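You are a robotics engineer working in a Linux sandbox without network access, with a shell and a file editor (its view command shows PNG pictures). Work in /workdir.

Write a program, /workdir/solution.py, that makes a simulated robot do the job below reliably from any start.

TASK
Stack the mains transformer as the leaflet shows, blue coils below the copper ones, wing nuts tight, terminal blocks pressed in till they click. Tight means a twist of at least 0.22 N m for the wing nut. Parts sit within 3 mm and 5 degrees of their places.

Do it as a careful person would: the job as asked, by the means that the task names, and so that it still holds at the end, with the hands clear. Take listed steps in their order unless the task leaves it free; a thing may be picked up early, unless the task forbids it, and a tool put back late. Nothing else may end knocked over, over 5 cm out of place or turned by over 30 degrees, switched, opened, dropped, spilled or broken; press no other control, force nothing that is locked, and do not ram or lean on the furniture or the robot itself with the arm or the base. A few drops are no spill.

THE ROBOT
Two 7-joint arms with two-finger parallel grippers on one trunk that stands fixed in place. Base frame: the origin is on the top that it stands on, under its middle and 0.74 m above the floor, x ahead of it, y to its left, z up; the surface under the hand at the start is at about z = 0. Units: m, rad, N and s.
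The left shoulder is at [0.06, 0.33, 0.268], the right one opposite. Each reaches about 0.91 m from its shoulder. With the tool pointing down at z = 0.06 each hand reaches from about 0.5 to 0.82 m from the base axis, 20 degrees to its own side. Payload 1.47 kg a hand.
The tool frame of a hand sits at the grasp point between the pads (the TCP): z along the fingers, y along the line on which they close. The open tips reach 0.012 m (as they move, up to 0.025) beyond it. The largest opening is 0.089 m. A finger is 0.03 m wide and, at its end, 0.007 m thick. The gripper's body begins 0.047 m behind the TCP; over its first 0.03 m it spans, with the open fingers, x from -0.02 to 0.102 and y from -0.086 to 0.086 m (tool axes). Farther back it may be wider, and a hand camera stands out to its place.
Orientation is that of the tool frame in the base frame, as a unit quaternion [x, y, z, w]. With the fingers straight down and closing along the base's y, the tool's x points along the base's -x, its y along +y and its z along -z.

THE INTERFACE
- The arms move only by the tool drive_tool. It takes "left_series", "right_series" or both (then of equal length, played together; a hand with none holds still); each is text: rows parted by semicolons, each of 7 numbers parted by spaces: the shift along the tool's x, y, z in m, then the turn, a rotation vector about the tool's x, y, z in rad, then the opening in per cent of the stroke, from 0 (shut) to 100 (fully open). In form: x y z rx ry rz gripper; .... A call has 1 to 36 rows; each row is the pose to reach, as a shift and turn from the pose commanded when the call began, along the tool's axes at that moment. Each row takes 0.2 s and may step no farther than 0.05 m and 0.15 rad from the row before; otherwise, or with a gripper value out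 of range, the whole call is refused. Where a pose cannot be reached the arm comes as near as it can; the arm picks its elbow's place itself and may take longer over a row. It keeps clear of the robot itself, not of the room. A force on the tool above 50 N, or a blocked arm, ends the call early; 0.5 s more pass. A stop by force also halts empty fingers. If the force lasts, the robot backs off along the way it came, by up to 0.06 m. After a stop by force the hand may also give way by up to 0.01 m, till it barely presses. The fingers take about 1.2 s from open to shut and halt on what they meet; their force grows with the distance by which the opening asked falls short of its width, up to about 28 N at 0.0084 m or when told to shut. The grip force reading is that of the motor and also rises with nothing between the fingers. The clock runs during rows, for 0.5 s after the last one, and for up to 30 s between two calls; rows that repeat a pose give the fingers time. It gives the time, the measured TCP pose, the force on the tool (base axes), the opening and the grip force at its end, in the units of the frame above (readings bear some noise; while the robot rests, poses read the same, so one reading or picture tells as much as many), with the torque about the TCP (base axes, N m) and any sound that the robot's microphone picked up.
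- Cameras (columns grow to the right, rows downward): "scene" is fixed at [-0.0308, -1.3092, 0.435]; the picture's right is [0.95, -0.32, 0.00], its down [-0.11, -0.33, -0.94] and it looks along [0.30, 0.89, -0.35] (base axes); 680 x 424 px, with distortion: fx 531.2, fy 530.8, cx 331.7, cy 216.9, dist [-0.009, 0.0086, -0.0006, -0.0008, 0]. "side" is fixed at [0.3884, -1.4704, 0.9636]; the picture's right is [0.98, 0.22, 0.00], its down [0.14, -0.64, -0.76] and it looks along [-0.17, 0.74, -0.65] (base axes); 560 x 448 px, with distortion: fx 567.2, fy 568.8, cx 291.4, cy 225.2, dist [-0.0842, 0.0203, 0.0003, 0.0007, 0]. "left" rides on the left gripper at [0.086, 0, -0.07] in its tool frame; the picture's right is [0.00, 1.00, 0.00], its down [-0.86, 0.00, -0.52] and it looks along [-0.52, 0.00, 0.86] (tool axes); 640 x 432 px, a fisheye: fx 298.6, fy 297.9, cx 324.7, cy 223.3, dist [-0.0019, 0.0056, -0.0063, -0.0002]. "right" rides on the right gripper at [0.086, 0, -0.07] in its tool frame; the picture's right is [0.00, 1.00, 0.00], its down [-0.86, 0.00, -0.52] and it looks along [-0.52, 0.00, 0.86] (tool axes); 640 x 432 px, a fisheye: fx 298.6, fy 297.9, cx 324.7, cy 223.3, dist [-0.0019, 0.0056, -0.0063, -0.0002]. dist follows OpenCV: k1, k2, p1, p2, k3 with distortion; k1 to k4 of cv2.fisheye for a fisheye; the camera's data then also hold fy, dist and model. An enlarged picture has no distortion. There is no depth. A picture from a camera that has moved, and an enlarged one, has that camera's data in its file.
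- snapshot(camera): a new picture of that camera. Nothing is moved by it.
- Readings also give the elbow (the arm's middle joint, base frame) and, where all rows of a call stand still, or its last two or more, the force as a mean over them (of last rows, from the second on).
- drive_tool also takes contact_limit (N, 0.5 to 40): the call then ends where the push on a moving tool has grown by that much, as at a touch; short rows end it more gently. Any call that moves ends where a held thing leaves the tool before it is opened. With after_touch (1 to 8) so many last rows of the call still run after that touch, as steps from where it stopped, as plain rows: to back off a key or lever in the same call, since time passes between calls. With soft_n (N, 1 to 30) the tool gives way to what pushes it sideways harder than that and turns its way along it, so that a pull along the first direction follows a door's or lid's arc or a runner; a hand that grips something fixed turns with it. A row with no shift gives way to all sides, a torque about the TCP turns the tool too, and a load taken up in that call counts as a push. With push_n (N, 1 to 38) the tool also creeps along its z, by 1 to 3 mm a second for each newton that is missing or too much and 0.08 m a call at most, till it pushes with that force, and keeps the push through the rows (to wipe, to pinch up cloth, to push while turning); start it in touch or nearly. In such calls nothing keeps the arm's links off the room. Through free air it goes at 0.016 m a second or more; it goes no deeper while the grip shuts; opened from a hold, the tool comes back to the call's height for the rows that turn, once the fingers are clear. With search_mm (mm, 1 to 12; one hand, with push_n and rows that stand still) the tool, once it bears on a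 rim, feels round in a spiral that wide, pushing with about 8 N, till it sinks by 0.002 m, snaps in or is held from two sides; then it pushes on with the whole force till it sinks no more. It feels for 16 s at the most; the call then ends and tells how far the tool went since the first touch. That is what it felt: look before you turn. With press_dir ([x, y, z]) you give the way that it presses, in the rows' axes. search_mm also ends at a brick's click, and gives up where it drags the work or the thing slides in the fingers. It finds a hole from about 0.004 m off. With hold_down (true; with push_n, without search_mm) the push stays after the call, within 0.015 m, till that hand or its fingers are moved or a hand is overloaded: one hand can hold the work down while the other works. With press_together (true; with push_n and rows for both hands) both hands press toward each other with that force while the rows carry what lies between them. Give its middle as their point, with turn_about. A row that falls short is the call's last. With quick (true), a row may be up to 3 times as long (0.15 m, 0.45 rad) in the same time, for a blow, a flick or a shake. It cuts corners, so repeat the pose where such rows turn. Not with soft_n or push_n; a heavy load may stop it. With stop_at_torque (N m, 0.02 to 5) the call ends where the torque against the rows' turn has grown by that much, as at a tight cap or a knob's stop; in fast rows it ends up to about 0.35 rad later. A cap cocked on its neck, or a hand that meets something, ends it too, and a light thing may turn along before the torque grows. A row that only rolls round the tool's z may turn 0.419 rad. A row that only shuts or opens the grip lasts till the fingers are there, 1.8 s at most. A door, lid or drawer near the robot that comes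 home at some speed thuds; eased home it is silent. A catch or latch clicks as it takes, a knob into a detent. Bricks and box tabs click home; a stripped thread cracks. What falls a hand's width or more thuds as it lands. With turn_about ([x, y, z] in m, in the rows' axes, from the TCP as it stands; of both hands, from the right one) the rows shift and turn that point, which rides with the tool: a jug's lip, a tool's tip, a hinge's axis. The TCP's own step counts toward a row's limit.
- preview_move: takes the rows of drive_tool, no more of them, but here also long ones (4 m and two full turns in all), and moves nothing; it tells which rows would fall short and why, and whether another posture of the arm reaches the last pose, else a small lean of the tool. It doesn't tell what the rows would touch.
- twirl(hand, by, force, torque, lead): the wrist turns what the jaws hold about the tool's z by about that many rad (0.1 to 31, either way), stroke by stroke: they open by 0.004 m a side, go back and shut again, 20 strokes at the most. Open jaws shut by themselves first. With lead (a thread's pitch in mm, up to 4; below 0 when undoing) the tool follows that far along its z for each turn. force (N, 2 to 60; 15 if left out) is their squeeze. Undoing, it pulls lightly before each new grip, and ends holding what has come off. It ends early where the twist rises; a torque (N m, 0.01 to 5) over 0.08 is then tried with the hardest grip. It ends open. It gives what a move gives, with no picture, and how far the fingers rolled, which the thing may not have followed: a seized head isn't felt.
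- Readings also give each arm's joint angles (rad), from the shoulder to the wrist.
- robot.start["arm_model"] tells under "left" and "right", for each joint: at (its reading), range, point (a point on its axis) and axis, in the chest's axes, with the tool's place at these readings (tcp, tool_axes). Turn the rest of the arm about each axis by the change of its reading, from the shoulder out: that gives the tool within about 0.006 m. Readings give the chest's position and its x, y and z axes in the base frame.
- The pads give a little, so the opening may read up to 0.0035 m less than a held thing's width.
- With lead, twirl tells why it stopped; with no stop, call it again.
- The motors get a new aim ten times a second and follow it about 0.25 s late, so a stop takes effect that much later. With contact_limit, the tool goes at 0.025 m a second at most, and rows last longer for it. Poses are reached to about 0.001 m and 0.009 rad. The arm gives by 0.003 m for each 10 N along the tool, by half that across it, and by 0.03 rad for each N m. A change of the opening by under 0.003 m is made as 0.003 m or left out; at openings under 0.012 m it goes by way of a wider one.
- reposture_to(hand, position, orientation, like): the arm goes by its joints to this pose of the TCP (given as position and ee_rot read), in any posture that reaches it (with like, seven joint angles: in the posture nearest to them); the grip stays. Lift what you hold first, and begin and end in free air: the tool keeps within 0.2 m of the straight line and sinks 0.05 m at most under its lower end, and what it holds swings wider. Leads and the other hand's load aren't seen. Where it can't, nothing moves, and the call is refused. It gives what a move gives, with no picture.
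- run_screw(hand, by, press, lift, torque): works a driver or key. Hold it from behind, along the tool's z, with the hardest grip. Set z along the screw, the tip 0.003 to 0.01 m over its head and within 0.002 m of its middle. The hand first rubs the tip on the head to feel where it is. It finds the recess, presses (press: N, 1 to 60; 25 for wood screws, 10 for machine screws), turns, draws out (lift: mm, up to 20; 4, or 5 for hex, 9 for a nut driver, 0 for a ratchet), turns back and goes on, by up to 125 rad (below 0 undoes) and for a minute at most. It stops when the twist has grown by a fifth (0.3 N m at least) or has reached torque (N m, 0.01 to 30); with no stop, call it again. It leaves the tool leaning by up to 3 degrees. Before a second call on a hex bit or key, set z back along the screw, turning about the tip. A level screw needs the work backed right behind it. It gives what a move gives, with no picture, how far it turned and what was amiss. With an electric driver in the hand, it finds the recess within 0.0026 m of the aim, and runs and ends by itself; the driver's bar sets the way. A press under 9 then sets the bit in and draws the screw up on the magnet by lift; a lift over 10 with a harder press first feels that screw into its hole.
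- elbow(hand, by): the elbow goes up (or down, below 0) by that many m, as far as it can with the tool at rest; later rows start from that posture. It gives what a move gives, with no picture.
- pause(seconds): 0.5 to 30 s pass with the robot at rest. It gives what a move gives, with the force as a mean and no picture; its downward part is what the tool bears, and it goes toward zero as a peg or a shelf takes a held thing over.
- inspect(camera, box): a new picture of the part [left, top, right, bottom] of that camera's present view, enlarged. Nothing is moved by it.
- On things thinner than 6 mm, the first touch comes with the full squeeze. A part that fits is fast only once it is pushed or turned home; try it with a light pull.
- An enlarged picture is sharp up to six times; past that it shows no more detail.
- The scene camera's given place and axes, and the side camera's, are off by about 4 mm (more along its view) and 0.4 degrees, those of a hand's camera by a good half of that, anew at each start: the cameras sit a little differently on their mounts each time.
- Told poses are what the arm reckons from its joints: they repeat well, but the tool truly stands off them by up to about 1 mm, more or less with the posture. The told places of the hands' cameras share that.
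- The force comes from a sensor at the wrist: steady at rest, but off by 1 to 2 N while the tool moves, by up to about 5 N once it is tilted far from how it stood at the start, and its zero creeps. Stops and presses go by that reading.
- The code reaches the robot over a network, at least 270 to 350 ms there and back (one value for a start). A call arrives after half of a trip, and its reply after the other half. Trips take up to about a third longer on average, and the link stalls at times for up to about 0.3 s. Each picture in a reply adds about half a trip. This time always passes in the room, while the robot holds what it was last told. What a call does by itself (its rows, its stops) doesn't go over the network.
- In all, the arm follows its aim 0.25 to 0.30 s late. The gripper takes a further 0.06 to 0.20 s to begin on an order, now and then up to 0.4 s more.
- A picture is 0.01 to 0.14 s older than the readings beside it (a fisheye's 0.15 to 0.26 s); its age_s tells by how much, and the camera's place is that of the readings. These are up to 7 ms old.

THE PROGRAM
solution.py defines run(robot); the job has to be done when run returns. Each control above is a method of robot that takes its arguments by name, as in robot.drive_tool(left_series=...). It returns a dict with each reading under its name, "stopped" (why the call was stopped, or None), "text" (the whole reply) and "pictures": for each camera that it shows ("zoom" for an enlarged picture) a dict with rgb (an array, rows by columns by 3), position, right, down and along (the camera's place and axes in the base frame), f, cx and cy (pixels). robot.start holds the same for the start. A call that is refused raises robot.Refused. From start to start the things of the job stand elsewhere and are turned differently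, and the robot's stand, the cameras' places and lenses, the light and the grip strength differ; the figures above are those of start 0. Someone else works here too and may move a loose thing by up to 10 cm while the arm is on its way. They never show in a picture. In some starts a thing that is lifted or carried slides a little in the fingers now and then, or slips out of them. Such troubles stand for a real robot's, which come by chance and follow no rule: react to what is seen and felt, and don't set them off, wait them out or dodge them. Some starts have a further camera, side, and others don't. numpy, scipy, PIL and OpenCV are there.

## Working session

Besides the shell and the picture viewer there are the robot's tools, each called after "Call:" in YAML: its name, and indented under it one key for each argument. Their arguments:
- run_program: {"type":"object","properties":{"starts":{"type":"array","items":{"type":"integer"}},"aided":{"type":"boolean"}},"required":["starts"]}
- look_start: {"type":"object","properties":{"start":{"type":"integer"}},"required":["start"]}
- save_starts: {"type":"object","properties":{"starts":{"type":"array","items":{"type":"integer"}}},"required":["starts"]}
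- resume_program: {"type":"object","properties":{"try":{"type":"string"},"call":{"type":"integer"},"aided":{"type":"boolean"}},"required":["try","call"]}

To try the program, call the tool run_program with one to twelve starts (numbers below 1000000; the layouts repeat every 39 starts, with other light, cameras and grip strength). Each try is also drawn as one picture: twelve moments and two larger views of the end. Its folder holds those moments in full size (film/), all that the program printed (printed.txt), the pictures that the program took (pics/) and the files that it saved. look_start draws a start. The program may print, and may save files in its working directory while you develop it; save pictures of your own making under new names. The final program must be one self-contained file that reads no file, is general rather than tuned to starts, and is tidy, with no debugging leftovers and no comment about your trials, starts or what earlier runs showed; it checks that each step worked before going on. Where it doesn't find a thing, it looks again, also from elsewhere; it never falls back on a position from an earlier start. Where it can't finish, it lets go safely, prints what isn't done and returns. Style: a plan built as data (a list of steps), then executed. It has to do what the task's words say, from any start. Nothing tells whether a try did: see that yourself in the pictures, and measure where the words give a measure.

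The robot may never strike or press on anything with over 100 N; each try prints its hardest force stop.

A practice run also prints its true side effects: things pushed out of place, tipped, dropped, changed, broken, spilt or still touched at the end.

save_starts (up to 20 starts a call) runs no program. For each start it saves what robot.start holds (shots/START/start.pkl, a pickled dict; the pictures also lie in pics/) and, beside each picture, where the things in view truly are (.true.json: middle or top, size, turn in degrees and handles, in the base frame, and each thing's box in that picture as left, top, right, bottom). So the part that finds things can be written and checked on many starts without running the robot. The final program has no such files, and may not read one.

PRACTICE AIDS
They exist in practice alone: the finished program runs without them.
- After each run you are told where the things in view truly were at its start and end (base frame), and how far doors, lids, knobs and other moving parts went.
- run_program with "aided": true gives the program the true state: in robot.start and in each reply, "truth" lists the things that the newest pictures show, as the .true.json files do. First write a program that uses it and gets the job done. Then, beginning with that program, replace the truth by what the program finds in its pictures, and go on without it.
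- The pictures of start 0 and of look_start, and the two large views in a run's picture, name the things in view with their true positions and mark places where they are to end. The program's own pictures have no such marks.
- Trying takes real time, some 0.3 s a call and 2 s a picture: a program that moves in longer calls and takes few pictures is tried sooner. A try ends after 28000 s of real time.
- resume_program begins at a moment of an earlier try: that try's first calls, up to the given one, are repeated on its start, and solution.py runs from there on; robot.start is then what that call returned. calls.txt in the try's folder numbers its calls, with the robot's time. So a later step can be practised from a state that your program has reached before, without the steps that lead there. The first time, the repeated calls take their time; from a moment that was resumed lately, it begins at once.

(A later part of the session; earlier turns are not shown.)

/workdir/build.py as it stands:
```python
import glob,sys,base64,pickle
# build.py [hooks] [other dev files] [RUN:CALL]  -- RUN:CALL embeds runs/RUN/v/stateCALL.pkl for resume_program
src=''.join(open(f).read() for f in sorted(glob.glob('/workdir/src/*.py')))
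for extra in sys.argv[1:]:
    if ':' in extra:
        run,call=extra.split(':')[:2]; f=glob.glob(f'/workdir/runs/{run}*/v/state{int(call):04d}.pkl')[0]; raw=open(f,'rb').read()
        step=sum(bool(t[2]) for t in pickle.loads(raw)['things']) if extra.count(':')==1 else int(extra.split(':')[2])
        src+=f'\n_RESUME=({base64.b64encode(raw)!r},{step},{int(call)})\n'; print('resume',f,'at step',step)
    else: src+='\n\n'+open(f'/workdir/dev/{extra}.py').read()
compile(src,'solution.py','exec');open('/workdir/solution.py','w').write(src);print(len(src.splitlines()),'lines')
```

```bash
cd /workdir; sed -n 271,520p src/g_worker.py; cat src/h_plan.py; cat dev/hooks.py dev/few.py dev/drops.py
```

```text
        leg.views = []
        for side in (1, -1) if leg.seat.holder else ():
            self.travel(leg.hand, self.viewpoint(leg, side))
            leg.views.append(self.seat_picture(leg))
        if leg.views:
            self.measure_holder(leg.seat.holder, leg.views)

    def align(self, leg):
        """Brings the load just above its seat, and measures both once more."""
        hand, seat, holder = leg.hand, leg.seat, leg.seat.holder
        for _ in range(3):
            tool = seat.place @ inverse(hand.in_hand)
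            self.travel(hand, raised(tool, seat.rise + HOVER * (1 if holder else 3)), [raised(tool, seat.rise / 2), tool])
            expected = inverse(seat.place) @ hand.load.pose
            if not self.measure_load(hand) and holder:
                raise Trouble(f"the {hand.load.kind} is not seen in the fingers")
            if holder:
                picture, others = self.seat_picture(leg), self.bench.besides(holder)
                if len(picture.visible_edges(holder.shape, holder.pose, others)) > 40 and (
                        support(holder.shape, holder.pose, [picture], others) < 0.2):
                    raise Trouble(f"the {holder.kind} has moved")
                self.measure_holder(holder, [*leg.views, picture])
            change = to_twist(inverse(expected) @ inverse(seat.place) @ hand.load.pose)
            if np.linalg.norm(change * (1, 1, 1, 0.03, 0.03, 0.03)) < 1.2 * MM:
                return

    def enter(self, hand, seat):
        """Starts the load over or into its holder, feeling round where it bears on the rim."""
        started = max(seat.rise - 6 * MM, hand.load.shape.dip)
        for x, y in FEELERS:
            tool = shift(x, y) @ seat.place @ inverse(hand.in_hand)
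            if x or y:
                hand.follow([raised(tool, seat.rise + 2 * MM)])
            if hand.sink(raised(tool, started), 6, 1 * MM) < 1.7 * MM:
                return tool
        hand.rise(LOOK_HEIGHT / 2)
        raise Trouble(f"the {hand.load.kind} does not fit onto the {seat.holder.kind}")

    def put(self, leg):
        """Lowers the load into its seat. Where the finger tips touch first, it is let go from there."""
        hand, seat, thing = leg.hand, leg.seat, leg.thing
        self.align(leg)
        tool = self.enter(hand, seat) if seat.rise > 6 * MM else seat.place @ inverse(hand.in_hand)
        if seat.rise > 12 * MM or not seat.holder:
            hand.sink(raised(tool, 5 * MM), 7, 4 * MM)
        short = hand.sink(raised(tool, -1.5 * MM), 3, 1 * MM) - 1.5 * MM
        tips = moved_balls(tool, tip_balls(hand.opening))
        overhang = max(floor_of(thing.shape, seat.place) - (tips[:, 2] - tips[:, 3]).min(), 0)
        if seat.holder and short > 3 * MM + overhang * (not thing.shape.spins):
            raise Trouble(f"the {thing.kind} stops short of its seat")
        self.let_go(leg)
        if not (leg.last and thing.shape.spins):
            if not self.look_at(hand, thing) or leg.last and not seat.holds(thing):
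                raise Lost(f"the {thing.kind} is not seen where it was put")

    @staticmethod
    def let_go(leg):
        hand = leg.hand
        hand.load, leg.thing.pose = None, leg.seat.place
        width = max(leg.grip.width, hand.opening)
        hand.set_fingers(width + 2 * LET_GO_ROOM)
        hand.rise(leg.seat.rise + LOOK_HEIGHT / 2)
        hand.set_fingers(width + 4 * FINGER_ROOM)

    def screw(self, leg):
        """Sets the nut on the end of its stud, and runs it down."""
        self.put(leg)
        self.tighten(leg.thing, leg.seat)

    def tighten(self, nut, seat, snug=False):
        """Turns a nut by its wings, half a turn at a time, until it is down and bears the twist."""
        hand = self.planner.hands_for(seat.place)[0]
        self.calibrate(hand)
        bearing = polar(seat.place, hand.arm.base)[1]
        hand.asked = WING_ROOM
        self.travel(hand, raised(self.over_wings(nut, nut.pose[:3, 3], bearing), LOOK_HEIGHT / 2))
        self.measure_nut(hand, nut, seat)
        axis, tight = nut.pose[:3, 3], False
        for stroke in range(STROKES_A_NUT):
            starting = nut.pose[2, 3] > seat.place[2, 3] - 1.2 * PITCH
            grasp = self.over_wings(nut, axis, bearing)
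            hand.follow([shift(*grasp[:3, 3] - hand.aim[:3, 3]) @ hand.aim])
            hand.roll(axis, wrapped(heading_of(hand.aim) - bearing) - wrapped(heading_of(grasp) - bearing), FAST_ROLL)
            hand.set_fingers(0)
            angle, sunk = wrapped(heading_of(grasp) - bearing) + STROKE_END, 0.0
            if starting:
                snug = hand.roll(axis, angle, FAST_ROLL, push_n=4 + min(stroke // 3, 5), stop_at_torque=0.15)
            elif not snug:
                sunk = PITCH * angle / (2 * math.pi)
                snug = hand.roll(axis, angle, FAST_ROLL, sunk, stop_at_torque=0.12)
            if snug and nut.pose[2, 3] > NUT_DOWN + 2.5 * MM:
                hand.roll(axis, wrapped(heading_of(hand.aim) - bearing) - STROKE_END, FAST_ROLL / 2)
            elif snug:
                tight = self.twist(hand, axis)
            nut.pose = shift(*axis[:2], nut.pose[2, 3] - sunk * (not snug)) @ turn(Z, heading_of(hand.pose))
            force = hand.force
            hand.set_fingers(WING_ROOM)
            axis = axis + 0.1 * MM * (force - hand.force)
            if starting or snug or stroke % 3 == 0:
                self.measure_nut(hand, nut, seat)
            if tight:
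                break
            snug = False
        hand.rise(LOOK_HEIGHT / 2)
        if not tight:
            raise GiveUp("the nut does not come tight")

    @staticmethod
    def twist(hand, axis):
        """Turns on in small steps, and tells whether the twist has come up to TIGHT."""
        for _ in range(12):
            hand.roll(axis, 0.08, 0.04)
            if hand.torque[Z] > TIGHT:
                return True
        return False

    @staticmethod
    def over_wings(nut, axis, bearing):
        """The tool pose for pinching the wings' faces that leaves the wrist most room to turn on."""
        ahead = (math.atan2(nut.pose[1, 0], nut.pose[0, 0]) - bearing + STROKE_END - 0.5) % math.pi + 0.5
        return tool_pose((*axis[:2], nut.pose[2, 3] + WINGS_BELOW_TCP), bearing - STROKE_END + ahead)

    def measure_nut(self, hand, nut, seat):
        """Fits the nut on its stud; as its wings may lie in any direction, that is searched if need be."""
        picture = hand.zoom(nut.pose[:3, 3], 0.06)
        if not any(self.measure(nut, [picture], ON_STUD, spans) for spans in (
                (0, 0, 3.6 * MM, 0, 0, 0.3), (2.4 * MM, 2.4 * MM, 6 * MM, 0, 0, QUARTER))) or (
                gap_between(nut.pose, seat.place) > 4 * MM):
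            hand.rise(LOOK_HEIGHT / 2)
            raise Lost("the nut is not on its stud")

    def plug(self, leg):
        """Feels the terminal's pegs into their holes and presses until it clicks."""
        hand, seat, thing = leg.hand, leg.seat, leg.thing
        self.align(leg)
        hand.heard = ""
        hand.lower(seat.place @ inverse(hand.in_hand), 2, 0.5 * MM)
        hand.drive([hand.aim] * 3, push_n=CLICK_PUSH, search_mm=4)
        if not hand.clicked:
            if not self.measure_load(hand) or np.linalg.norm((thing.pose - seat.place)[:3, 3]) > 3.5 * MM:
                raise Trouble("the terminal's pegs did not find their holes")
        self.let_go(leg)
        if not hand.clicked:
            above = tool_pose(seat.place[:3, 3], heading_of(hand.pose)) @ shift(z=-tip_reach(0) - 9 * MM)
            hand.asked = 0
            hand.follow([raised(above, 25 * MM), raised(above, 10 * MM)])
            hand.lower(above, 3, 1 * MM)
            hand.drive([hand.aim] * 8, push_n=CLICK_PUSH + 6)
            hand.rise(LOOK_HEIGHT / 2)
        if not hand.clicked:
            raise Trouble("the terminal did not click")

    # ---- a step from start to end

    def deliver(self, leg, finish):
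        """Brings the load into the leg's seat, or else sets it down for a new grip; tells whether it is fitted."""
        hand = leg.hand
        for attempt in range(5):
            try:
                if attempt:
                    self.view_holder(leg)
                (finish if leg.last else Worker.put)(self, leg)
                return leg.last
            except Trouble as trouble:
                if isinstance(trouble, (Lost, GiveUp)) or not hand.load:
                    raise
                print(f"{trouble}; trying again")
                if gap_between(hand.load.pose, leg.seat.place) < 0.02:
                    hand.rise(max((leg.seat.place - hand.load.pose)[2, 3] + leg.seat.rise + LOOK_HEIGHT / 2, 2 * MM))
                if attempt or isinstance(trouble, (Blocked, OutOfReach)):
                    self.planner.failed += [(hand, leg.end)] * 2
                    leg = self.planner.way_out(leg)
        raise GiveUp(f"the {hand.load.kind} cannot be set down")

    def put_right(self, views):
        """Looks at the parts that merely stand on the stack, and puts back one that has been nudged."""
        for thing, seat in list(self.bench.fitted.items()):
            if not seat.rise:
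                seen = self.measure(thing, views, STANDING, (7 * MM, 7 * MM, 0, 0, 0, 0.15))
                if not (seen and seat.holds(thing)):
                    del self.bench.fitted[thing]
                    if not seen:
                        self.find_again(thing)
                    self.fit(thing.kind, seat, Worker.put)
                    raise Replan(f"the {thing.kind} had to be put right")

    def fit(self, kind, seat, finish):
        """Brings a part of the kind to the seat, with stops on the way where needed."""
        bench = self.bench
        thing = min(bench.loose(kind) or [self.seek(kind)], key=lambda each: gap_between(each.pose, seat.place))
        for _ in range(LEGS_A_PART):
            if finish is Worker.put and seat.holds(thing):
                break
            try:
                leg = self.planner.first_leg(thing, seat)
                target = leg.end
                self.calibrate(leg.hand)
                self.view_holder(leg)
                if leg.last and kind == "bar":
                    self.put_right(leg.views)
                target = leg.start
                self.take(leg)
                if self.deliver(leg, finish):
                    break
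            except Lost as trouble:
                print(f"{trouble}; looking for it")
                for hand in self.hands.values():
                    hand.load = None
                thing = self.find_again(thing)
            except Trouble as trouble:
                if isinstance(trouble, GiveUp) or leg.hand.load:
                    raise
                if not isinstance(trouble, Replan):
                    self.planner.failed.append((leg.hand, target))
                print(f"{trouble}; trying again")
        else:
            raise GiveUp(f"the {kind} did not get to its place")
        bench.fitted[thing] = seat

    def retighten(self):
        """Tries the nuts again, since tightening one may ease the other."""
        for nut, seat in self.bench.fitted.items():
            if nut.kind == "nut":
                self.tighten(nut, seat, snug=True)

    def withdraw(self):
        """Sets down what is still held, and takes the hands out of the way."""
        for hand in self.hands.values():
            with contextlib.suppress(Trouble, self.robot.Refused):
                if hand.load:
                    hand.lower(raised(hand.aim, -hand.load.pose[2, 3]), 3, 4 * MM)
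                    hand.load = None
                    hand.set_fingers(hand.opening + 2 * FINGER_ROOM)
                    hand.rise(LOOK_HEIGHT)
            with contextlib.suppress(Trouble, self.robot.Refused):
                self.park(hand)


# ---------------------------------------------------------------- the leaflet's steps

@dataclass
class Fit:
    """Bring a part to its seat."""
    kind: str
    x: float            # the part's middle along its holder (mm)
    z: float            # and its height (mm)
    rise: float         # how far it is lowered over its leg or stud (mm)
    finish: callable = Worker.put
    holder: str = "core"
    leans: tuple = LEANS

    def __call__(self, worker):
        holder = worker.bench.of_kind(self.holder)[0]
        worker.fit(self.kind, Seat(shift(self.x * MM, 0, self.z * MM), holder, self.rise * MM, self.leans), self.finish)


def pair(kind, x, bottom, height, over):
    return [(kind, Fit(kind, side * x, bottom + height / 2, over - bottom)) for side in (1, -1)]


PLAN = [
    ("finding the parts", Worker.find_everything),
    *pair("spacer", LEG, PLATE_TOP, 6, LEG_TOP),
    *pair("blue coil", LEG, PLATE_TOP + 6, 28, LEG_TOP),
    *pair("spacer", LEG, PLATE_TOP + 34, 6, LEG_TOP),
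    *pair("copper coil", LEG, PLATE_TOP + 40, 28, LEG_TOP),
    ("yoke", Fit("yoke", 0, LEG_TOP + 12, 0)),
    *pair("sleeve", STUD, COLLAR_TOP, 94, STUD_TOP),
    ("bar", Fit("bar", 0, BAR_TOP - 4, STUD_TOP - BAR_TOP + 8)),
    *pair("washer", STUD, BAR_TOP, 3, STUD_TOP),
    *(("nut", Fit("nut", side * STUD, STUD_TOP + 6.3, 4.2, Worker.screw, leans=(LEANS[0], QUARTER)))
      for side in (1, -1)),
    ("tightening the nuts", Worker.retighten),
    *(("terminal", Fit("terminal", side * SOCKET, 4 + 8, 7, Worker.plug, "bar", (0, 0))) for side in (1, -1)),
]


def run(robot):
    worker, done = Worker(robot), 0
    try:
        for _, step in PLAN:
            step(worker)
            done += 1
    except (Trouble, robot.Refused) as trouble:
        print(f"Stopped: {trouble}. Not done: {', '.join(name for name, _ in PLAN[done:])}.")
    worker.withdraw()
# ---- dev hooks
import time as _time, pickle as _pickle, traceback as _tb, os as _os
_LOG=open('log.txt','w'); _T0=_time.time(); _ST={'calls':0,'clock':0,'n':0,'truth':None}
np.set_printoptions(suppress=True,precision=2,linewidth=200)
_os.makedirs('v',exist_ok=True)
def log(*a):
    _LOG.write('[%d %.0f %.0fs] '%(_ST['calls'],_ST['clock'],_time.time()-_T0)+' '.join(str(x) for x in a)+'\n');_LOG.flush()
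def _d(T):
    return '(%.1f %.1f %.1f y%.1f t%.1f)'%(*(T[:3,3]*1e3),math.degrees(math.atan2(T[1,0],T[0,0])),math.degrees(math.acos(min(1,np.abs(T[2,:3]).max()))))
def _tool(T):
    return '(%.1f %.1f %.1f h%.0f l%.0f)'%(*(T[:3,3]*1e3),math.degrees(math.atan2(T[0,1],-T[1,1])),math.degrees(lean_of(T)))
class _Robot:
    def __init__(s,r): s._r=r; s.start=r.start; s.Refused=r.Refused
    def __getattr__(s,n):
        f=getattr(s._r,n)
        def g(**k):
            _ST['calls']+=1
            try: r=f(**k)
            except s._r.Refused as e:
                log('REFUSED',n,e);raise
            _ST['clock']=r.get('clock',_ST['clock'])
            if 'truth' in r and r['truth']: _ST['truth']=r['truth']
            if n=='preview_move':
                if 'fall short' in r['text']: log('  preview:',r['text'][:40]+' ... '+r['text'][-170:].replace('\n',' '))
            elif n not in('inspect','snapshot'):
                h=k.get('hand') or ('left' if 'left_series' in k else 'right')
                T=make_pose(Rotation.from_quat(r[h+'_ee_rot']).as_matrix(),r[h+'_position'])
                opt={a:b for a,b in k.items() if 'series' not in a and a not in('like','orientation','position')}
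                rows=k[h+'_series'].count(';')+1 if h+'_series' in k else ''
                ex={a:b for a,b in r.items() if a not in s.start and 'joints allow' not in a and a!='truth' and 'mean force' not in a and not a.startswith('stopped')}
                log('   .',n[:5],h[0],rows,opt or '',_tool(T),'op %.1f'%(r[h+'_opening']*1e3),'g%.0f'%r[h+'_gripper_force'],'F',r[h+'_ft_force'],'Tz',r[h+'_wrist_torque'][2],'Q'+','.join('%.1f'%q for q in r[h+'_joint angles'])+' e%.0f'%(r[h+'_elbow'][2]*100),(r['stopped'] or '').replace('the force on the tool changed by as much as was asked; the commanded pose now lies on the row','contact').replace(' hand)',')')[:110],ex or '')
            return r
        return g
def _wrap(cls,name,before=None,after=None):
    f=getattr(cls,name,None)
    if f is None: return
    def g(*a,**k):
        c=before(*a,**k) if before else None
        try: r=f(*a,**k)
        except Trouble as e:
            if not hasattr(e,'seen'): e.seen=1; log('TROUBLE in',name,':',e)
            raise
        if after: after(r,c,*a,**k)
        return r
    setattr(cls,name,g)
def _draw(pic,thing,pose,others):
    im=(255*(pic.image/255)**.8).astype(np.uint8).copy()
    e=pic.visible_edges(thing.shape,pose,others)
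    for u in pic.project(to_world(pose,e[:,:3])): cv2.circle(im,(int(u[0]*16),int(u[1]*16)),20,(255,0,255),-1,cv2.LINE_AA,4)
    return im
def _keep(pic):
    ok,jpg=cv2.imencode('.jpg',pic.data['rgb'],[1,95])
    return dict({k:v for k,v in pic.data.items() if k!='rgb'},jpg=jpg,tool=pic.tool,opening=pic.opening,mount=pic.hand.mount_error,in_hand=pic.hand.in_hand)
def _measured(r,c,w,thing,pictures,*a,**k):
    _ST['n']+=1;n=_ST['n'];others=w.bench.besides(thing)
    D=thing.pose[:3,3]-c[:3,3]
    log('  measure#%d'%n,thing.kind,r,'s%.2f'%thing.score,_d(thing.pose),'moved',D*1e3,'%.1fdeg'%math.degrees(angle_between(c,thing.pose)))
    _pickle.dump(dict(kind=thing.kind,before=c,after=thing.pose,args=a,kw=k,pics=[_keep(p) for p in pictures],others=[(t.kind,t.pose) for t in others],load=[i for i,t in enumerate(others) if t is pictures[0].hand.load]),open('v/%03d.pkl'%n,'wb'))
_wrap(Worker,'measure',lambda w,t,*a,**k:t.pose,_measured)
_fit_load=fit_load
def fit_load(shape,gripped,picture,others):
    pose,score,slid=r=_fit_load(shape,gripped,picture,others);_ST['n']+=1;n=_ST['n'];kind=picture.hand.load.kind;t=picture.tool
    log('  LOAD#%d'%n,kind,'SLID' if slid else 'held','s%.2f'%score,(pose-gripped)[:3,3]@t[:3,:3]*1e3,np.degrees(to_twist(inverse(t)@pose@inverse(gripped)@t)[3:]))
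    _pickle.dump(dict(kind=kind,before=gripped,after=pose,pics=[_keep(picture)],others=[(t.kind,t.pose) for t in others]),open('v/%03d.pkl'%n,'wb'))
    return r
_wrap(Planner,'first_leg',lambda *a:_time.time(),lambda r,c,p,t,s:log('LEG',t.kind,_d(t.pose),r.hand.name,'w%.0f'%(r.grip.width*1e3),_tool(t.pose@r.grip.tool),'->',_tool(r.seat.place@r.grip.tool),'last' if r.last else 'stop','%.1fs'%(_time.time()-c)))
_wrap(Worker,'calibrate',lambda w,h:h.calibrated,lambda r,c,w,h:c or log('CALIBRATED',h.name,h.calibrated,to_twist(h.mount_error)*1e3))
_wrap(Bench,'find',None,lambda r,c,b,kind,*a,**k:log('FIND',kind,['%s %.2f'%(_d(t.pose),t.score) for t in r]))
for _n in('take','put','travel','swing','align','fit','straighten','seek','plug','screw','deliver','measure_holder','withdraw','tighten','measure_nut'):
    _wrap(Worker,_n,lambda *a,_n=_n,**k:log(' >',_n) if _n in('put','straighten','seek','plug','screw','withdraw','tighten') else None)
def _near_truth(thing):
    ts=[t for t in (_ST['truth'] or []) if isinstance(t,dict) and 'centre' in t]
    t=min(ts,key=lambda t:np.linalg.norm(np.array(t['centre'])-thing.pose[:3,3]),default=None)
    return t and (t['name'],t['centre'])
def _located(r,c,b,kind,guess,pictures):
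    _ST['n']+=1;n=_ST['n']
    log('LOCATE#%d'%n,kind,'guess',_d(guess),'->',_d(r.pose),'slant %.0f s%.2f'%(math.degrees(slant_of(r.shape,r.pose)),r.score),len(pictures),'views %.0fs'%(_time.time()-c),_near_truth(r))
    _pickle.dump(dict(kind=kind,before=guess,after=r.pose,pics=[_keep(p) for p in pictures],others=[(t.kind,t.pose) for t in b.things]),open('v/%03d.pkl'%n,'wb'))
_wrap(Bench,'locate',lambda *a:_time.time(),_located)
_search=search
def search(kind,pictures,middle,spans,others,*a):
    if spans[0]>.1:
        _ST['n']+=1;n=_ST['n'];log('SEARCH#%d'%n,kind,middle*1e3,len(pictures),'views')
        _pickle.dump(dict(kind=kind,before=shift(*middle),after=shift(*middle),pics=[_keep(p) for p in pictures],others=[(t.kind,t.pose) for t in others]),open('v/%03d.pkl'%n,'wb'))
    return _search(kind,pictures,middle,spans,others,*a)
_W={}
_wrap(Worker,'__init__',None,lambda r,c,w,*a:_W.update(w=w))
def _save_state(*a,**k):
    w=_W['w'];b=w.bench
    _pickle.dump(dict(things=[(t.kind,t.pose,(b.fitted[t].pose,b.fitted[t].holder.kind) if t in b.fitted else False,{k:v for k,v in vars(t).items() if k not in('kind','pose')}) for t in b.things],area=b.area,room=b.room.pose,mount={n:(h.mount_error,h.calibrated) for n,h in w.hands.items()},parked=[h.name for h in w.parked],start={k:v for k,v in w.robot.start.items() if k in('arm_model','chest axes','chest position')},hands={n:(h.aim,h.asked) for n,h in w.hands.items()}),open('v/state%04d.pkl'%_ST['calls'],'wb'))
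_wrap(Planner,'first_leg',_save_state)
def _restore(w,blob):
    import base64
    st=_pickle.loads(base64.b64decode(blob));b=w.bench;b.things=[]
    for k,p,f,x in st['things']:
        t=Thing(k,p);vars(t).update(x);b.things.append(t)
        if f:b.fitted[t]=f
    for t,f in b.fitted.items(): b.fitted[t]=Seat(shift(z=t.level),b.things[1]) if f is True else Seat(f[0],b.of_kind(f[1])[0])
    b.area=st['area'];b.room.pose=st['room']
    for n,(m,c) in st['mount'].items(): w.hands[n].mount_error,w.hands[n].calibrated=m,c
    w.parked={w.hands[n] for n in st['parked']}
    for n,(a,o) in st.get('hands',{}).items(): w.hands[n].aim,w.hands[n].asked=a,o
_run=run
_RESUME=None
def run(robot):
    robot=_Robot(robot)
    if _RESUME:
        import base64
        blob,step,call=_RESUME; st=_pickle.loads(base64.b64decode(blob)); _ST['calls']=call
        print('resumed with',sorted(k for k in robot.start if 'left' not in k and 'right' not in k),list(robot.start['pictures']))
        robot.start=dict(robot.start); 
        for k,v in st.get('start',{}).items(): robot.start.setdefault(k,v)
        robot.start['pictures']=dict(robot.start.get('pictures') or {})
        for n in('left','right'):
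            if n not in robot.start['pictures']: robot.start['pictures'][n]=robot.snapshot(camera=n)['pictures'][n]
        PLAN[:]=[('restore',lambda w:_restore(w,blob))]+PLAN[1+step+(step>16):]
    try: _run(robot)
    except Exception:
        log(_tb.format_exc());print(_tb.format_exc()[-300:])
    _save_state();log('END')
LEGS_A_PART=6
# ---- dev: opens the fingers at a random moment of a carry, to practise the recovery
_D=dict(rows=None,rng=None,done=set(),p=_DROP_P if '_DROP_P' in globals() else 0.5)
def _arm_drop(r,c,w,leg):
    if _D['rng'] is None: _D['rng']=np.random.default_rng(int(abs(w.robot.start['pictures']['scene']['position'][0])*1e6) if 'scene' in w.robot.start['pictures'] else 1)
    _D['rows']=None
    if id(leg.thing) not in _D['done'] and leg.thing.kind not in _D['done'] and _D['rng'].random()<_D['p']:
        _D['rows']=_D['rng'].uniform(0.15,1.0)
    _D['done'].add(id(leg.thing))
_wrap(Worker,'take',None,_arm_drop)
_drive=Hand.drive
def _dropping(self,rows,trust=.35,**o):
    if self.load and _D['rows'] is not None and not o and len(rows)>4:
        k=min(int(_D['rows']*len(rows)),len(rows)-1);_D['rows']=None;_D['done'].add(self.load.kind)
        rows=(rows+rows[-1:]*3)[:min(k+3,36)];ser=self.series(rows);key=list(ser)[0];R=[r.split() for r in ser[key].split(';')]
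        for r in R[k:]: r[6]='%.2f'%min(100,100*(self.opening+.012)/STROKE)
        self.asked=self.opening+.012
        self.read(self.robot.drive_tool(**{key:';'.join(' '.join(r) for r in R)}));log('DROPPED',self.load.kind,'at',_tool(rows[k]))
        raise Lost('dropped')
    return _drive(self,rows,trust,**o)
Hand.drive=_dropping
```

```bash
cd /workdir; python3 build.py hooks few
```

```text
2325 lines
```

Call:
run_program:
  starts: [0,2,4,9,12,13,15,16,17,18]

```text
start 0: the program ran to its end; ended at 1999 s after 881 calls; force stops 0; side effects: none; picture: runs/038_start0/film.png
truly, at the start (base frame, m): transformer core middle [0.422, -0.393, 0.075], turned 94.0 degrees; iron yoke middle [0.138, -0.065, 0.012], turned -20.0 degrees; clamp bar middle [0.186, -0.334, 0.016], turned -110.0 degrees; fibre spacer middle [0.337, -0.035, 0.02], turned -117.0 degrees; primary coil middle [0.51, 0.037, 0.014], turned 101.0 degrees; fibre spacer middle [0.299, -0.11, 0.02], turned -117.0 degrees; secondary coil middle [0.374, -0.798, 0.014], turned 50.0 degrees; stud sleeve middle [0.297, -0.556, 0.057], turned -99.0 degrees; steel washer middle [0.168, -0.535, 0.02], turned -99.0 degrees; fibre spacer middle [0.412, -0.073, 0.02], turned -117.0 degrees; primary coil middle [0.083, -0.224, 0.014], turned -27.0 degrees; fibre spacer middle [0.374, -0.148, 0.02], turned -117.0 degrees; secondary coil middle [0.167, -0.792, 0.014], turned -158.0 degrees; stud sleeve middle [0.277, -0.675, 0.057], turned -99.0 degrees; steel washer middle [0.149, -0.653, 0.02], turned -99.0 degrees; wing nut middle [0.281, -0.266, 0.008], turned -124.0 degrees
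truly, at the end (base frame, m): transformer core middle [0.422, -0.393, 0.075], turned 94.0 degrees; iron yoke middle [0.422, -0.392, 0.115], turned -86.0 degrees; clamp bar middle [0.422, -0.393, 0.131], turned 94.0 degrees; fibre spacer middle [0.425, -0.431, 0.071], turned 94.0 degrees; primary coil middle [0.425, -0.431, 0.054], turned 4.0 degrees; fibre spacer middle [0.424, -0.431, 0.037], turned 94.0 degrees; secondary coil middle [0.42, -0.354, 0.088], turned 4.0 degrees; stud sleeve middle [0.416, -0.311, 0.081], turned -51.0 degrees; steel washer middle [0.416, -0.313, 0.137], turned -63.0 degrees; fibre spacer middle [0.42, -0.355, 0.071], turned -86.0 degrees; primary coil middle [0.42, -0.355, 0.054], turned 4.0 degrees; fibre spacer middle [0.42, -0.355, 0.037], turned -86.0 degrees; secondary coil middle [0.425, -0.431, 0.088], turned -176.0 degrees; stud sleeve middle [0.427, -0.473, 0.081], turned -64.0 degrees; steel washer middle [0.428, -0.474, 0.137], turned -110.0 degrees; wing nut middle [0.416, -0.312, 0.149], turned -5.0 degrees
the nut is not seen where it was put; looking for it
the terminal lies a little differently; trying again
the right arm met something on its way; trying again
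the terminal lies a little differently; trying again

start 2: the program ran to its end; ended at 2102 s after 898 calls; force stops 0; side effects: none; picture: runs/038_start2/film.png
truly, at the start (base frame, m): transformer core middle [0.335, -0.024, 0.075], turned -91.0 degrees; iron yoke middle [0.183, 0.233, 0.012], turned 104.0 degrees; clamp bar middle [0.225, -0.063, 0.016], turned -109.0 degrees; fibre spacer middle [0.271, 0.226, 0.02], turned -91.0 degrees; primary coil middle [0.312, 0.361, 0.014], turned 99.0 degrees; fibre spacer middle [0.269, 0.142, 0.02], turned -91.0 degrees; secondary coil middle [0.57, -0.291, 0.014], turned -158.0 degrees; stud sleeve middle [0.39, -0.249, 0.057], turned -84.0 degrees; steel washer middle [0.261, -0.262, 0.02], turned -84.0 degrees; fibre spacer middle [0.355, 0.224, 0.02], turned -91.0 degrees; primary coil middle [0.45, 0.305, 0.014], turned 104.0 degrees; fibre spacer middle [0.353, 0.14, 0.02], turned -91.0 degrees; secondary coil middle [0.315, -0.472, 0.014], turned -47.0 degrees; stud sleeve middle [0.402, -0.369, 0.057], turned -84.0 degrees; steel washer middle [0.273, -0.382, 0.02], turned -84.0 degrees; wing nut middle [0.198, -0.213, 0.008], turned -20.0 degrees
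truly, at the end (base frame, m): transformer core middle [0.335, -0.024, 0.075], turned -91.0 degrees; iron yoke middle [0.335, -0.024, 0.115], turned -91.0 degrees; clamp bar middle [0.334, -0.025, 0.131], turned -91.0 degrees; fibre spacer middle [0.334, -0.062, 0.071], turned 89.0 degrees; primary coil middle [0.334, -0.062, 0.054], turned -1.0 degrees; fibre spacer middle [0.334, -0.062, 0.037], turned 89.0 degrees; secondary coil middle [0.335, 0.014, 0.088], turned -90.0 degrees; stud sleeve middle [0.336, 0.057, 0.081], turned -41.0 degrees; steel washer middle [0.336, 0.057, 0.137], turned -129.0 degrees; fibre spacer middle [0.336, 0.014, 0.071], turned -91.0 degrees; primary coil middle [0.336, 0.014, 0.054], turned 180.0 degrees; fibre spacer middle [0.335, 0.014, 0.037], turned -91.0 degrees; secondary coil middle [0.334, -0.062, 0.088], turned 89.0 degrees; stud sleeve middle [0.334, -0.106, 0.081], turned -40.0 degrees; steel washer middle [0.333, -0.105, 0.137], turned -23.0 degrees; wing nut middle [0.336, 0.057, 0.149], turned 80.0 degrees
the copper coil slipped from the fingers; looking for it
the terminal lies a little differently; trying again
the right arm met something on its way; trying again
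the right arm met something on its way; trying again
the terminal lies a little differently; trying again

start 4: the program ran to its end; ended at 1682 s after 679 calls; force stops 0; side effects: none; picture: runs/038_start4/film.png
truly, at the start (base frame, m): transformer core middle [0.328, -0.074, 0.075], turned -80.0 degrees; iron yoke middle [0.419, -0.131, 0.012], turned 85.0 degrees; clamp bar middle [0.195, -0.048, 0.016], turned -94.0 degrees; fibre spacer middle [0.332, 0.166, 0.02], turned -88.0 degrees; primary coil middle [0.117, 0.164, 0.014], turned 4.0 degrees; fibre spacer middle [0.336, 0.082, 0.02], turned -88.0 degrees; secondary coil middle [0.112, -0.415, 0.014], turned -77.0 degrees; stud sleeve middle [0.403, -0.269, 0.057], turned -91.0 degrees; steel washer middle [0.274, -0.266, 0.02], turned -91.0 degrees; fibre spacer middle [0.416, 0.17, 0.02], turned -88.0 degrees; primary coil middle [0.482, 0.296, 0.014], turned -38.0 degrees; fibre spacer middle [0.42, 0.086, 0.02], turned -88.0 degrees; secondary coil middle [0.079, -0.228, 0.014], turned -83.0 degrees; stud sleeve middle [0.401, -0.389, 0.057], turned -91.0 degrees; steel washer middle [0.271, -0.386, 0.02], turned -91.0 degrees; wing nut middle [0.142, -0.177, 0.008], turned -85.0 degrees
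truly, at the end (base frame, m): transformer core middle [0.327, -0.075, 0.075], turned -79.0 degrees; iron yoke middle [0.419, -0.131, 0.012], turned 85.0 degrees; clamp bar middle [0.195, -0.048, 0.016], turned -94.0 degrees; fibre spacer middle [0.32, -0.037, 0.043], turned 102.0 degrees; primary coil middle [0.427, -0.004, 0.025], turned -56.0 degrees; fibre spacer middle [0.32, -0.037, 0.037], turned -78.0 degrees; secondary coil middle [0.112, -0.415, 0.014], turned -77.0 degrees; stud sleeve middle [0.403, -0.269, 0.057], turned -91.0 degrees; steel washer middle [0.274, -0.266, 0.02], turned -91.0 degrees; fibre spacer middle [0.416, 0.17, 0.02], turned -88.0 degrees; primary coil middle [0.335, -0.112, 0.054], turned -171.0 degrees; fibre spacer middle [0.334, -0.112, 0.037], turned -79.0 degrees; secondary coil middle [0.079, -0.228, 0.014], turned -83.0 degrees; stud sleeve middle [0.401, -0.389, 0.057], turned -91.0 degrees; steel washer middle [0.271, -0.386, 0.02], turned -91.0 degrees; wing nut middle [0.142, -0.177, 0.008], turned -85.0 degrees
the spacer slipped from the fingers; looking for it
the spacer slipped from the fingers; looking for it
the spacer is not seen where it was put; looking for it
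the spacer is not seen where it was put; looking for it
the spacer slipped from the fingers; looking for it
the spacer is not seen where it was put; looking for it
Stopped: a spacer is nowhere to be seen. Not done: spacer, spacer, copper coil, copper coil, yoke, sleeve, sleeve, bar, washer, washer, nut, nut, tightening the nuts, terminal, terminal.

start 9: the program ran to its end; ended at 2208 s after 967 calls; force stops 0; side effects: none; picture: runs/038_start9/film.png
truly, at the start (base frame, m): transformer core middle [0.374, -0.289, 0.075], turned -134.0 degrees; iron yoke middle [0.398, 0.145, 0.012], turned 135.0 degrees; clamp bar middle [0.213, -0.306, 0.016], turned -88.0 degrees; fibre spacer middle [0.373, 0.029, 0.02], turned -98.0 degrees; primary coil middle [0.258, 0.152, 0.014], turned -14.0 degrees; fibre spacer middle [0.362, -0.054, 0.02], turned -98.0 degrees; secondary coil middle [0.118, -0.483, 0.014], turned -135.0 degrees; stud sleeve middle [0.452, -0.492, 0.057], turned -111.0 degrees; steel washer middle [0.33, -0.447, 0.02], turned -111.0 degrees; fibre spacer middle [0.456, 0.018, 0.02], turned -98.0 degrees; primary coil middle [0.14, -0.069, 0.014], turned -121.0 degrees; fibre spacer middle [0.445, -0.065, 0.02], turned -98.0 degrees; secondary coil middle [0.397, -0.698, 0.014], turned 136.0 degrees; stud sleeve middle [0.41, -0.605, 0.057], turned -111.0 degrees; steel washer middle [0.288, -0.559, 0.02], turned -111.0 degrees; wing nut middle [0.168, -0.137, 0.008], turned -157.0 degrees
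truly, at the end (base frame, m): transformer core middle [0.374, -0.289, 0.075], turned -134.0 degrees; iron yoke middle [0.374, -0.289, 0.115], turned 46.0 degrees; clamp bar middle [0.374, -0.289, 0.131], turned -134.0 degrees; fibre spacer middle [0.348, -0.316, 0.071], turned 46.0 degrees; primary coil middle [0.348, -0.316, 0.054], turned 136.0 degrees; fibre spacer middle [0.4, -0.261, 0.037], turned -134.0 degrees; secondary coil middle [0.401, -0.262, 0.088], turned -134.0 degrees; stud sleeve middle [0.43, -0.231, 0.081], turned -63.0 degrees; steel washer middle [0.43, -0.231, 0.137], turned -63.0 degrees; fibre spacer middle [0.401, -0.261, 0.071], turned -134.0 degrees; primary coil middle [0.401, -0.261, 0.054], turned -44.0 degrees; fibre spacer middle [0.348, -0.316, 0.037], turned 136.0 degrees; secondary coil middle [0.348, -0.317, 0.088], turned -134.0 degrees; stud sleeve middle [0.318, -0.348, 0.081], turned -66.0 degrees; steel washer middle [0.317, -0.347, 0.137], turned -78.0 degrees; wing nut middle [0.43, -0.231, 0.149], turned -73.0 degrees
the spacer slipped from the fingers; looking for it
the spacer slipped from the fingers; looking for it
the spacer is not where it was; looking for it
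the terminal lies a little differently; trying again

start 12: the program ran to its end; ended at 2427 s after 1064 calls; force stops 0; side effects: none; picture: runs/038_start12/film.png
truly, at the start (base frame, m): transformer core middle [0.377, -0.283, 0.075], turned 167.0 degrees; iron yoke middle [0.425, -0.087, 0.012], turned 103.0 degrees; clamp bar middle [0.202, -0.248, 0.016], turned -85.0 degrees; fibre spacer middle [0.249, -0.014, 0.02], turned -89.0 degrees; primary coil middle [0.098, -0.131, 0.014], turned 140.0 degrees; fibre spacer middle [0.251, -0.098, 0.02], turned -89.0 degrees; secondary coil middle [0.272, -0.617, 0.014], turned -69.0 degrees; stud sleeve middle [0.359, -0.403, 0.057], turned -86.0 degrees; steel washer middle [0.229, -0.412, 0.02], turned -86.0 degrees; fibre spacer middle [0.333, -0.012, 0.02], turned -89.0 degrees; primary coil middle [0.516, 0.069, 0.014], turned 104.0 degrees; fibre spacer middle [0.335, -0.096, 0.02], turned -89.0 degrees; secondary coil middle [0.123, -0.564, 0.014], turned -52.0 degrees; stud sleeve middle [0.367, -0.523, 0.057], turned -86.0 degrees; steel washer middle [0.237, -0.531, 0.02], turned -86.0 degrees; wing nut middle [0.442, -0.562, 0.008], turned 39.0 degrees
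truly, at the end (base frame, m): transformer core middle [0.376, -0.278, 0.075], turned 168.0 degrees; iron yoke middle [0.376, -0.279, 0.115], turned -11.0 degrees; clamp bar middle [0.377, -0.279, 0.131], turned 168.0 degrees; fibre spacer middle [0.413, -0.286, 0.071], turned 79.0 degrees; primary coil middle [0.339, -0.271, 0.054], turned -11.0 degrees; fibre spacer middle [0.414, -0.286, 0.037], turned 169.0 degrees; secondary coil middle [0.34, -0.271, 0.088], turned -12.0 degrees; stud sleeve middle [0.296, -0.262, 0.081], turned -51.0 degrees; steel washer middle [0.298, -0.262, 0.137], turned -66.0 degrees; fibre spacer middle [0.339, -0.271, 0.071], turned 169.0 degrees; primary coil middle [0.414, -0.286, 0.054], turned 81.0 degrees; fibre spacer middle [0.339, -0.271, 0.037], turned 169.0 degrees; secondary coil middle [0.414, -0.286, 0.088], turned -102.0 degrees; stud sleeve middle [0.456, -0.295, 0.081], turned -53.0 degrees; steel washer middle [0.456, -0.294, 0.137], turned -81.0 degrees; wing nut middle [0.456, -0.295, 0.149], turned -48.0 degrees
the spacer slipped from the fingers; looking for it
the spacer slipped from the fingers; looking for it
the spacer slipped from the fingers; looking for it
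the nut is not where it was; looking for it
the nut stops short of its seat; trying again
the terminal lies a little differently; trying again
the terminal lies a little differently; trying again

start 13: the program ran to its end; ended at 2337 s after 989 calls; force stops 0; side effects: none; picture: runs/038_start13/film.png
truly, at the start (base frame, m): transformer core middle [0.37, -0.083, 0.075], turned 7.0 degrees; iron yoke middle [0.451, 0.031, 0.012], turned 33.0 degrees; clamp bar middle [0.224, -0.066, 0.016], turned -94.0 degrees; fibre spacer middle [0.268, 0.207, 0.02], turned -98.0 degrees; primary coil middle [0.142, 0.203, 0.014], turned -127.0 degrees; fibre spacer middle [0.256, 0.123, 0.02], turned -98.0 degrees; secondary coil middle [0.148, -0.418, 0.014], turned 134.0 degrees; stud sleeve middle [0.442, -0.277, 0.057], turned -93.0 degrees; steel washer middle [0.312, -0.269, 0.02], turned -93.0 degrees; fibre spacer middle [0.351, 0.195, 0.02], turned -98.0 degrees; primary coil middle [0.442, 0.223, 0.014], turned 34.0 degrees; fibre spacer middle [0.339, 0.111, 0.02], turned -98.0 degrees; secondary coil middle [0.142, -0.219, 0.014], turned 146.0 degrees; stud sleeve middle [0.435, -0.396, 0.057], turned -93.0 degrees; steel washer middle [0.305, -0.389, 0.02], turned -93.0 degrees; wing nut middle [0.152, 0.014, 0.008], turned -21.0 degrees
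truly, at the end (base frame, m): transformer core middle [0.383, -0.078, 0.075], turned 7.0 degrees; iron yoke middle [0.383, -0.079, 0.116], turned 7.0 degrees; clamp bar middle [0.384, -0.079, 0.132], turned 7.0 degrees; fibre spacer middle [0.346, -0.083, 0.071], turned -83.0 degrees; primary coil middle [0.345, -0.084, 0.054], turned -173.0 degrees; fibre spacer middle [0.346, -0.084, 0.037], turned 8.0 degrees; secondary coil middle [0.346, -0.084, 0.088], turned -173.0 degrees; stud sleeve middle [0.464, -0.069, 0.081], turned -58.0 degrees; steel washer middle [0.464, -0.069, 0.137], turned -98.0 degrees; fibre spacer middle [0.421, -0.074, 0.071], turned -172.0 degrees; primary coil middle [0.421, -0.074, 0.054], turned 7.0 degrees; fibre spacer middle [0.421, -0.074, 0.037], turned -173.0 degrees; secondary coil middle [0.421, -0.074, 0.088], turned 97.0 degrees; stud sleeve middle [0.303, -0.089, 0.081], turned -24.0 degrees; steel washer middle [0.302, -0.088, 0.137], turned -22.0 degrees; wing nut middle [0.463, -0.068, 0.149], turned -31.0 degrees
the spacer slipped from the fingers; looking for it
the spacer has shifted in the fingers; trying again
the spacer slipped from the fingers; looking for it
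the spacer slipped from the fingers; looking for it
the sleeve is not seen where it was put; looking for it
Stopped: a nut is nowhere to be seen. Not done: nut, tightening the nuts, terminal, terminal.

start 15: the program ran to its end; ended at 1799 s after 716 calls; force stops 0; side effects: none; picture: runs/038_start15/film.png
truly, at the start (base frame, m): transformer core middle [0.335, -0.077, 0.075], turned 81.0 degrees; iron yoke middle [0.436, 0.222, 0.012], turned 134.0 degrees; clamp bar middle [0.196, -0.095, 0.016], turned -64.0 degrees; fibre spacer middle [0.249, 0.189, 0.02], turned -82.0 degrees; primary coil middle [0.386, 0.34, 0.014], turned -34.0 degrees; fibre spacer middle [0.26, 0.106, 0.02], turned -82.0 degrees; secondary coil middle [0.464, -0.374, 0.014], turned 158.0 degrees; stud sleeve middle [0.385, -0.24, 0.057], turned -90.0 degrees; steel washer middle [0.255, -0.24, 0.02], turned -90.0 degrees; fibre spacer middle [0.332, 0.201, 0.02], turned -82.0 degrees; primary coil middle [0.159, 0.117, 0.014], turned -171.0 degrees; fibre spacer middle [0.344, 0.117, 0.02], turned -82.0 degrees; secondary coil middle [0.476, -0.465, 0.014], turned 170.0 degrees; stud sleeve middle [0.385, -0.36, 0.057], turned -90.0 degrees; steel washer middle [0.255, -0.36, 0.02], turned -90.0 degrees; wing nut middle [0.201, -0.383, 0.008], turned 47.0 degrees
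truly, at the end (base frame, m): transformer core middle [0.335, -0.077, 0.075], turned 81.0 degrees; iron yoke middle [0.335, -0.077, 0.116], turned 81.0 degrees; clamp bar middle [0.334, -0.077, 0.132], turned -99.0 degrees; fibre spacer middle [0.329, -0.114, 0.071], turned -9.0 degrees; primary coil middle [0.329, -0.114, 0.054], turned -99.0 degrees; fibre spacer middle [0.329, -0.115, 0.037], turned -99.0 degrees; secondary coil middle [0.34, -0.04, 0.088], turned -99.0 degrees; stud sleeve middle [0.347, 0.003, 0.081], turned -60.0 degrees; steel washer middle [0.347, 0.003, 0.137], turned -144.0 degrees; fibre spacer middle [0.341, -0.039, 0.071], turned -99.0 degrees; primary coil middle [0.34, -0.039, 0.054], turned -99.0 degrees; fibre spacer middle [0.34, -0.039, 0.037], turned -100.0 degrees; secondary coil middle [0.329, -0.115, 0.088], turned -99.0 degrees; stud sleeve middle [0.321, -0.156, 0.081], turned -54.0 degrees; steel washer middle [0.323, -0.157, 0.137], turned -33.0 degrees; wing nut middle [0.201, -0.383, 0.008], turned 47.0 degrees
the blue coil slipped from the fingers; looking for it
the blue coil slipped from the fingers; looking for it
the spacer slipped from the fingers; looking for it
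the nut lies a little differently; trying again
the fingers did not close on the nut; trying again
the nut is not where it was; looking for it
^^^^^^^^^^^^^^^^^^^^^^^^^^^^^^^^^^^^^^^^^^^^^^^^^^^^^^^^^^^^^^^^^^^^^^^^^
  File "solution.py", line 883, in search
    spectra = fft.rfft2(np.concatenate(spectra, -1).transpose(0, 3, 1, 2))
                        ~~~~~~~~~~~~~~~~~~~~~~~~~~~~~~~~~~~~~^^^^^^^^^^^^
ValueError: axes don't match array

start 16: the program ran to its end; ended at 1182 s after 472 calls; force stops 0; side effects: none; picture: runs/038_start16/film.png
truly, at the start (base frame, m): transformer core middle [0.317, 0.047, 0.075], turned -91.0 degrees; iron yoke middle [0.439, 0.192, 0.012], turned 45.0 degrees; clamp bar middle [0.209, 0.067, 0.016], turned -97.0 degrees; fibre spacer middle [0.203, 0.324, 0.02], turned -101.0 degrees; primary coil middle [0.279, 0.422, 0.014], turned 47.0 degrees; fibre spacer middle [0.187, 0.241, 0.02], turned -101.0 degrees; secondary coil middle [0.038, -0.108, 0.014], turned 36.0 degrees; stud sleeve middle [0.394, -0.111, 0.057], turned -90.0 degrees; steel washer middle [0.264, -0.11, 0.02], turned -90.0 degrees; fibre spacer middle [0.285, 0.308, 0.02], turned -101.0 degrees; primary coil middle [0.53, 0.314, 0.014], turned -47.0 degrees; fibre spacer middle [0.269, 0.226, 0.02], turned -101.0 degrees; secondary coil middle [0.445, -0.394, 0.014], turned -26.0 degrees; stud sleeve middle [0.393, -0.231, 0.057], turned -90.0 degrees; steel washer middle [0.263, -0.23, 0.02], turned -90.0 degrees; wing nut middle [0.203, -0.321, 0.008], turned 83.0 degrees
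truly, at the end (base frame, m): transformer core middle [0.317, 0.047, 0.075], turned -91.0 degrees; iron yoke middle [0.439, 0.192, 0.012], turned 45.0 degrees; clamp bar middle [0.211, 0.07, 0.016], turned -95.0 degrees; fibre spacer middle [0.317, 0.01, 0.071], turned 179.0 degrees; primary coil middle [0.317, 0.01, 0.054], turned 179.0 degrees; fibre spacer middle [0.317, 0.009, 0.037], turned -91.0 degrees; secondary coil middle [0.264, -0.045, 0.022], turned -47.0 degrees; stud sleeve middle [0.394, -0.111, 0.057], turned -90.0 degrees; steel washer middle [0.264, -0.111, 0.02], turned -90.0 degrees; fibre spacer middle [0.318, 0.085, 0.071], turned 0.0 degrees; primary coil middle [0.319, 0.086, 0.054], turned -91.0 degrees; fibre spacer middle [0.319, 0.085, 0.037], turned -91.0 degrees; secondary coil middle [0.445, -0.394, 0.014], turned -26.0 degrees; stud sleeve middle [0.393, -0.231, 0.057], turned -90.0 degrees; steel washer middle [0.263, -0.231, 0.02], turned -90.0 degrees; wing nut middle [0.203, -0.321, 0.008], turned 83.0 degrees
the spacer slipped from the fingers; looking for it
the copper coil slipped from the fingers; looking for it
the copper coil slipped from the fingers; looking for it
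Stopped: a copper coil is nowhere to be seen. Not done: copper coil, copper coil, yoke, sleeve, sleeve, bar, washer, washer, nut, nut, tightening the nuts, terminal, terminal.

start 17: the program ran to its end; ended at 2390 s after 1036 calls; force stops 0; side effects: none; picture: runs/038_start17/film.png
truly, at the start (base frame, m): transformer core middle [0.313, -0.021, 0.075], turned -91.0 degrees; iron yoke middle [0.321, 0.355, 0.012], turned 109.0 degrees; clamp bar middle [0.217, 0.005, 0.016], turned -89.0 degrees; fibre spacer middle [0.231, 0.237, 0.02], turned -83.0 degrees; primary coil middle [0.097, 0.228, 0.014], turned -64.0 degrees; fibre spacer middle [0.241, 0.154, 0.02], turned -83.0 degrees; secondary coil middle [0.167, -0.279, 0.014], turned -35.0 degrees; stud sleeve middle [0.385, -0.172, 0.057], turned -89.0 degrees; steel washer middle [0.255, -0.175, 0.02], turned -89.0 degrees; fibre spacer middle [0.314, 0.248, 0.02], turned -83.0 degrees; primary coil middle [0.234, 0.446, 0.014], turned -13.0 degrees; fibre spacer middle [0.325, 0.164, 0.02], turned -83.0 degrees; secondary coil middle [0.205, -0.423, 0.014], turned -174.0 degrees; stud sleeve middle [0.388, -0.292, 0.057], turned -89.0 degrees; steel washer middle [0.258, -0.295, 0.02], turned -89.0 degrees; wing nut middle [0.419, -0.425, 0.008], turned -68.0 degrees
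truly, at the end (base frame, m): transformer core middle [0.312, -0.021, 0.075], turned -91.0 degrees; iron yoke middle [0.313, -0.022, 0.115], turned 89.0 degrees; clamp bar middle [0.313, -0.02, 0.131], turned -91.0 degrees; fibre spacer middle [0.312, -0.059, 0.071], turned 88.0 degrees; primary coil middle [0.313, 0.017, 0.054], turned -1.0 degrees; fibre spacer middle [0.312, -0.059, 0.037], turned 88.0 degrees; secondary coil middle [0.314, 0.016, 0.088], turned -91.0 degrees; stud sleeve middle [0.314, 0.059, 0.081], turned -73.0 degrees; steel washer middle [0.315, 0.059, 0.137], turned -135.0 degrees; fibre spacer middle [0.314, 0.017, 0.071], turned -91.0 degrees; primary coil middle [0.312, -0.06, 0.054], turned -1.0 degrees; fibre spacer middle [0.314, 0.017, 0.037], turned -92.0 degrees; secondary coil middle [0.312, -0.059, 0.088], turned -1.0 degrees; stud sleeve middle [0.311, -0.103, 0.081], turned -45.0 degrees; steel washer middle [0.31, -0.103, 0.137], turned -150.0 degrees; wing nut middle [0.311, -0.102, 0.149], turned -13.0 degrees
the terminal lies a little differently; trying again
the fingers met something beside the terminal; trying again
the right arm met something on its way; trying again
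the terminal lies a little differently; trying again
the terminal lies a little differently; trying again

start 18: the program ran to its end; ended at 1965 s after 800 calls; force stops 0; side effects: none; picture: runs/038_start18/film.png
truly, at the start (base frame, m): transformer core middle [0.323, -0.128, 0.075], turned 86.0 degrees; iron yoke middle [0.351, 0.184, 0.012], turned 3.0 degrees; clamp bar middle [0.198, -0.128, 0.016], turned -74.0 degrees; fibre spacer middle [0.298, 0.113, 0.02], turned -94.0 degrees; primary coil middle [0.199, 0.185, 0.014], turned 139.0 degrees; fibre spacer middle [0.293, 0.029, 0.02], turned -94.0 degrees; secondary coil middle [0.594, -0.386, 0.014], turned -102.0 degrees; stud sleeve middle [0.4, -0.341, 0.057], turned -91.0 degrees; steel washer middle [0.27, -0.34, 0.02], turned -91.0 degrees; fibre spacer middle [0.382, 0.107, 0.02], turned -94.0 degrees; primary coil middle [0.196, 0.286, 0.014], turned 122.0 degrees; fibre spacer middle [0.376, 0.024, 0.02], turned -94.0 degrees; secondary coil middle [0.347, -0.545, 0.014], turned 17.0 degrees; stud sleeve middle [0.398, -0.461, 0.057], turned -91.0 degrees; steel washer middle [0.268, -0.46, 0.02], turned -91.0 degrees; wing nut middle [0.38, -0.399, 0.018], turned -66.0 degrees
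truly, at the end (base frame, m): transformer core middle [0.323, -0.128, 0.075], turned 86.0 degrees; iron yoke middle [0.323, -0.128, 0.116], turned -94.0 degrees; clamp bar middle [0.323, -0.128, 0.132], turned -94.0 degrees; fibre spacer middle [0.326, -0.09, 0.071], turned -94.0 degrees; primary coil middle [0.326, -0.09, 0.054], turned -94.0 degrees; fibre spacer middle [0.326, -0.09, 0.037], turned -95.0 degrees; secondary coil middle [0.326, -0.09, 0.088], turned -4.0 degrees; stud sleeve middle [0.328, -0.047, 0.081], turned -26.0 degrees; steel washer middle [0.329, -0.048, 0.137], turned -49.0 degrees; fibre spacer middle [0.32, -0.165, 0.071], turned 176.0 degrees; primary coil middle [0.32, -0.165, 0.054], turned 86.0 degrees; fibre spacer middle [0.32, -0.166, 0.037], turned 176.0 degrees; secondary coil middle [0.321, -0.166, 0.088], turned 176.0 degrees; stud sleeve middle [0.317, -0.209, 0.081], turned -46.0 degrees; steel washer middle [0.317, -0.209, 0.137], turned -65.0 degrees; wing nut middle [0.38, -0.402, 0.018], turned -65.0 degrees
the right arm finds no way there; trying again
the blue coil slipped from the fingers; looking for it
the spacer slipped from the fingers; looking for it
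the sleeve is not seen where it was put; looking for it
the nut is not where it was; looking for it
Stopped: a nut is nowhere to be seen. Not done: nut, nut, tightening the nuts, terminal, terminal.
```

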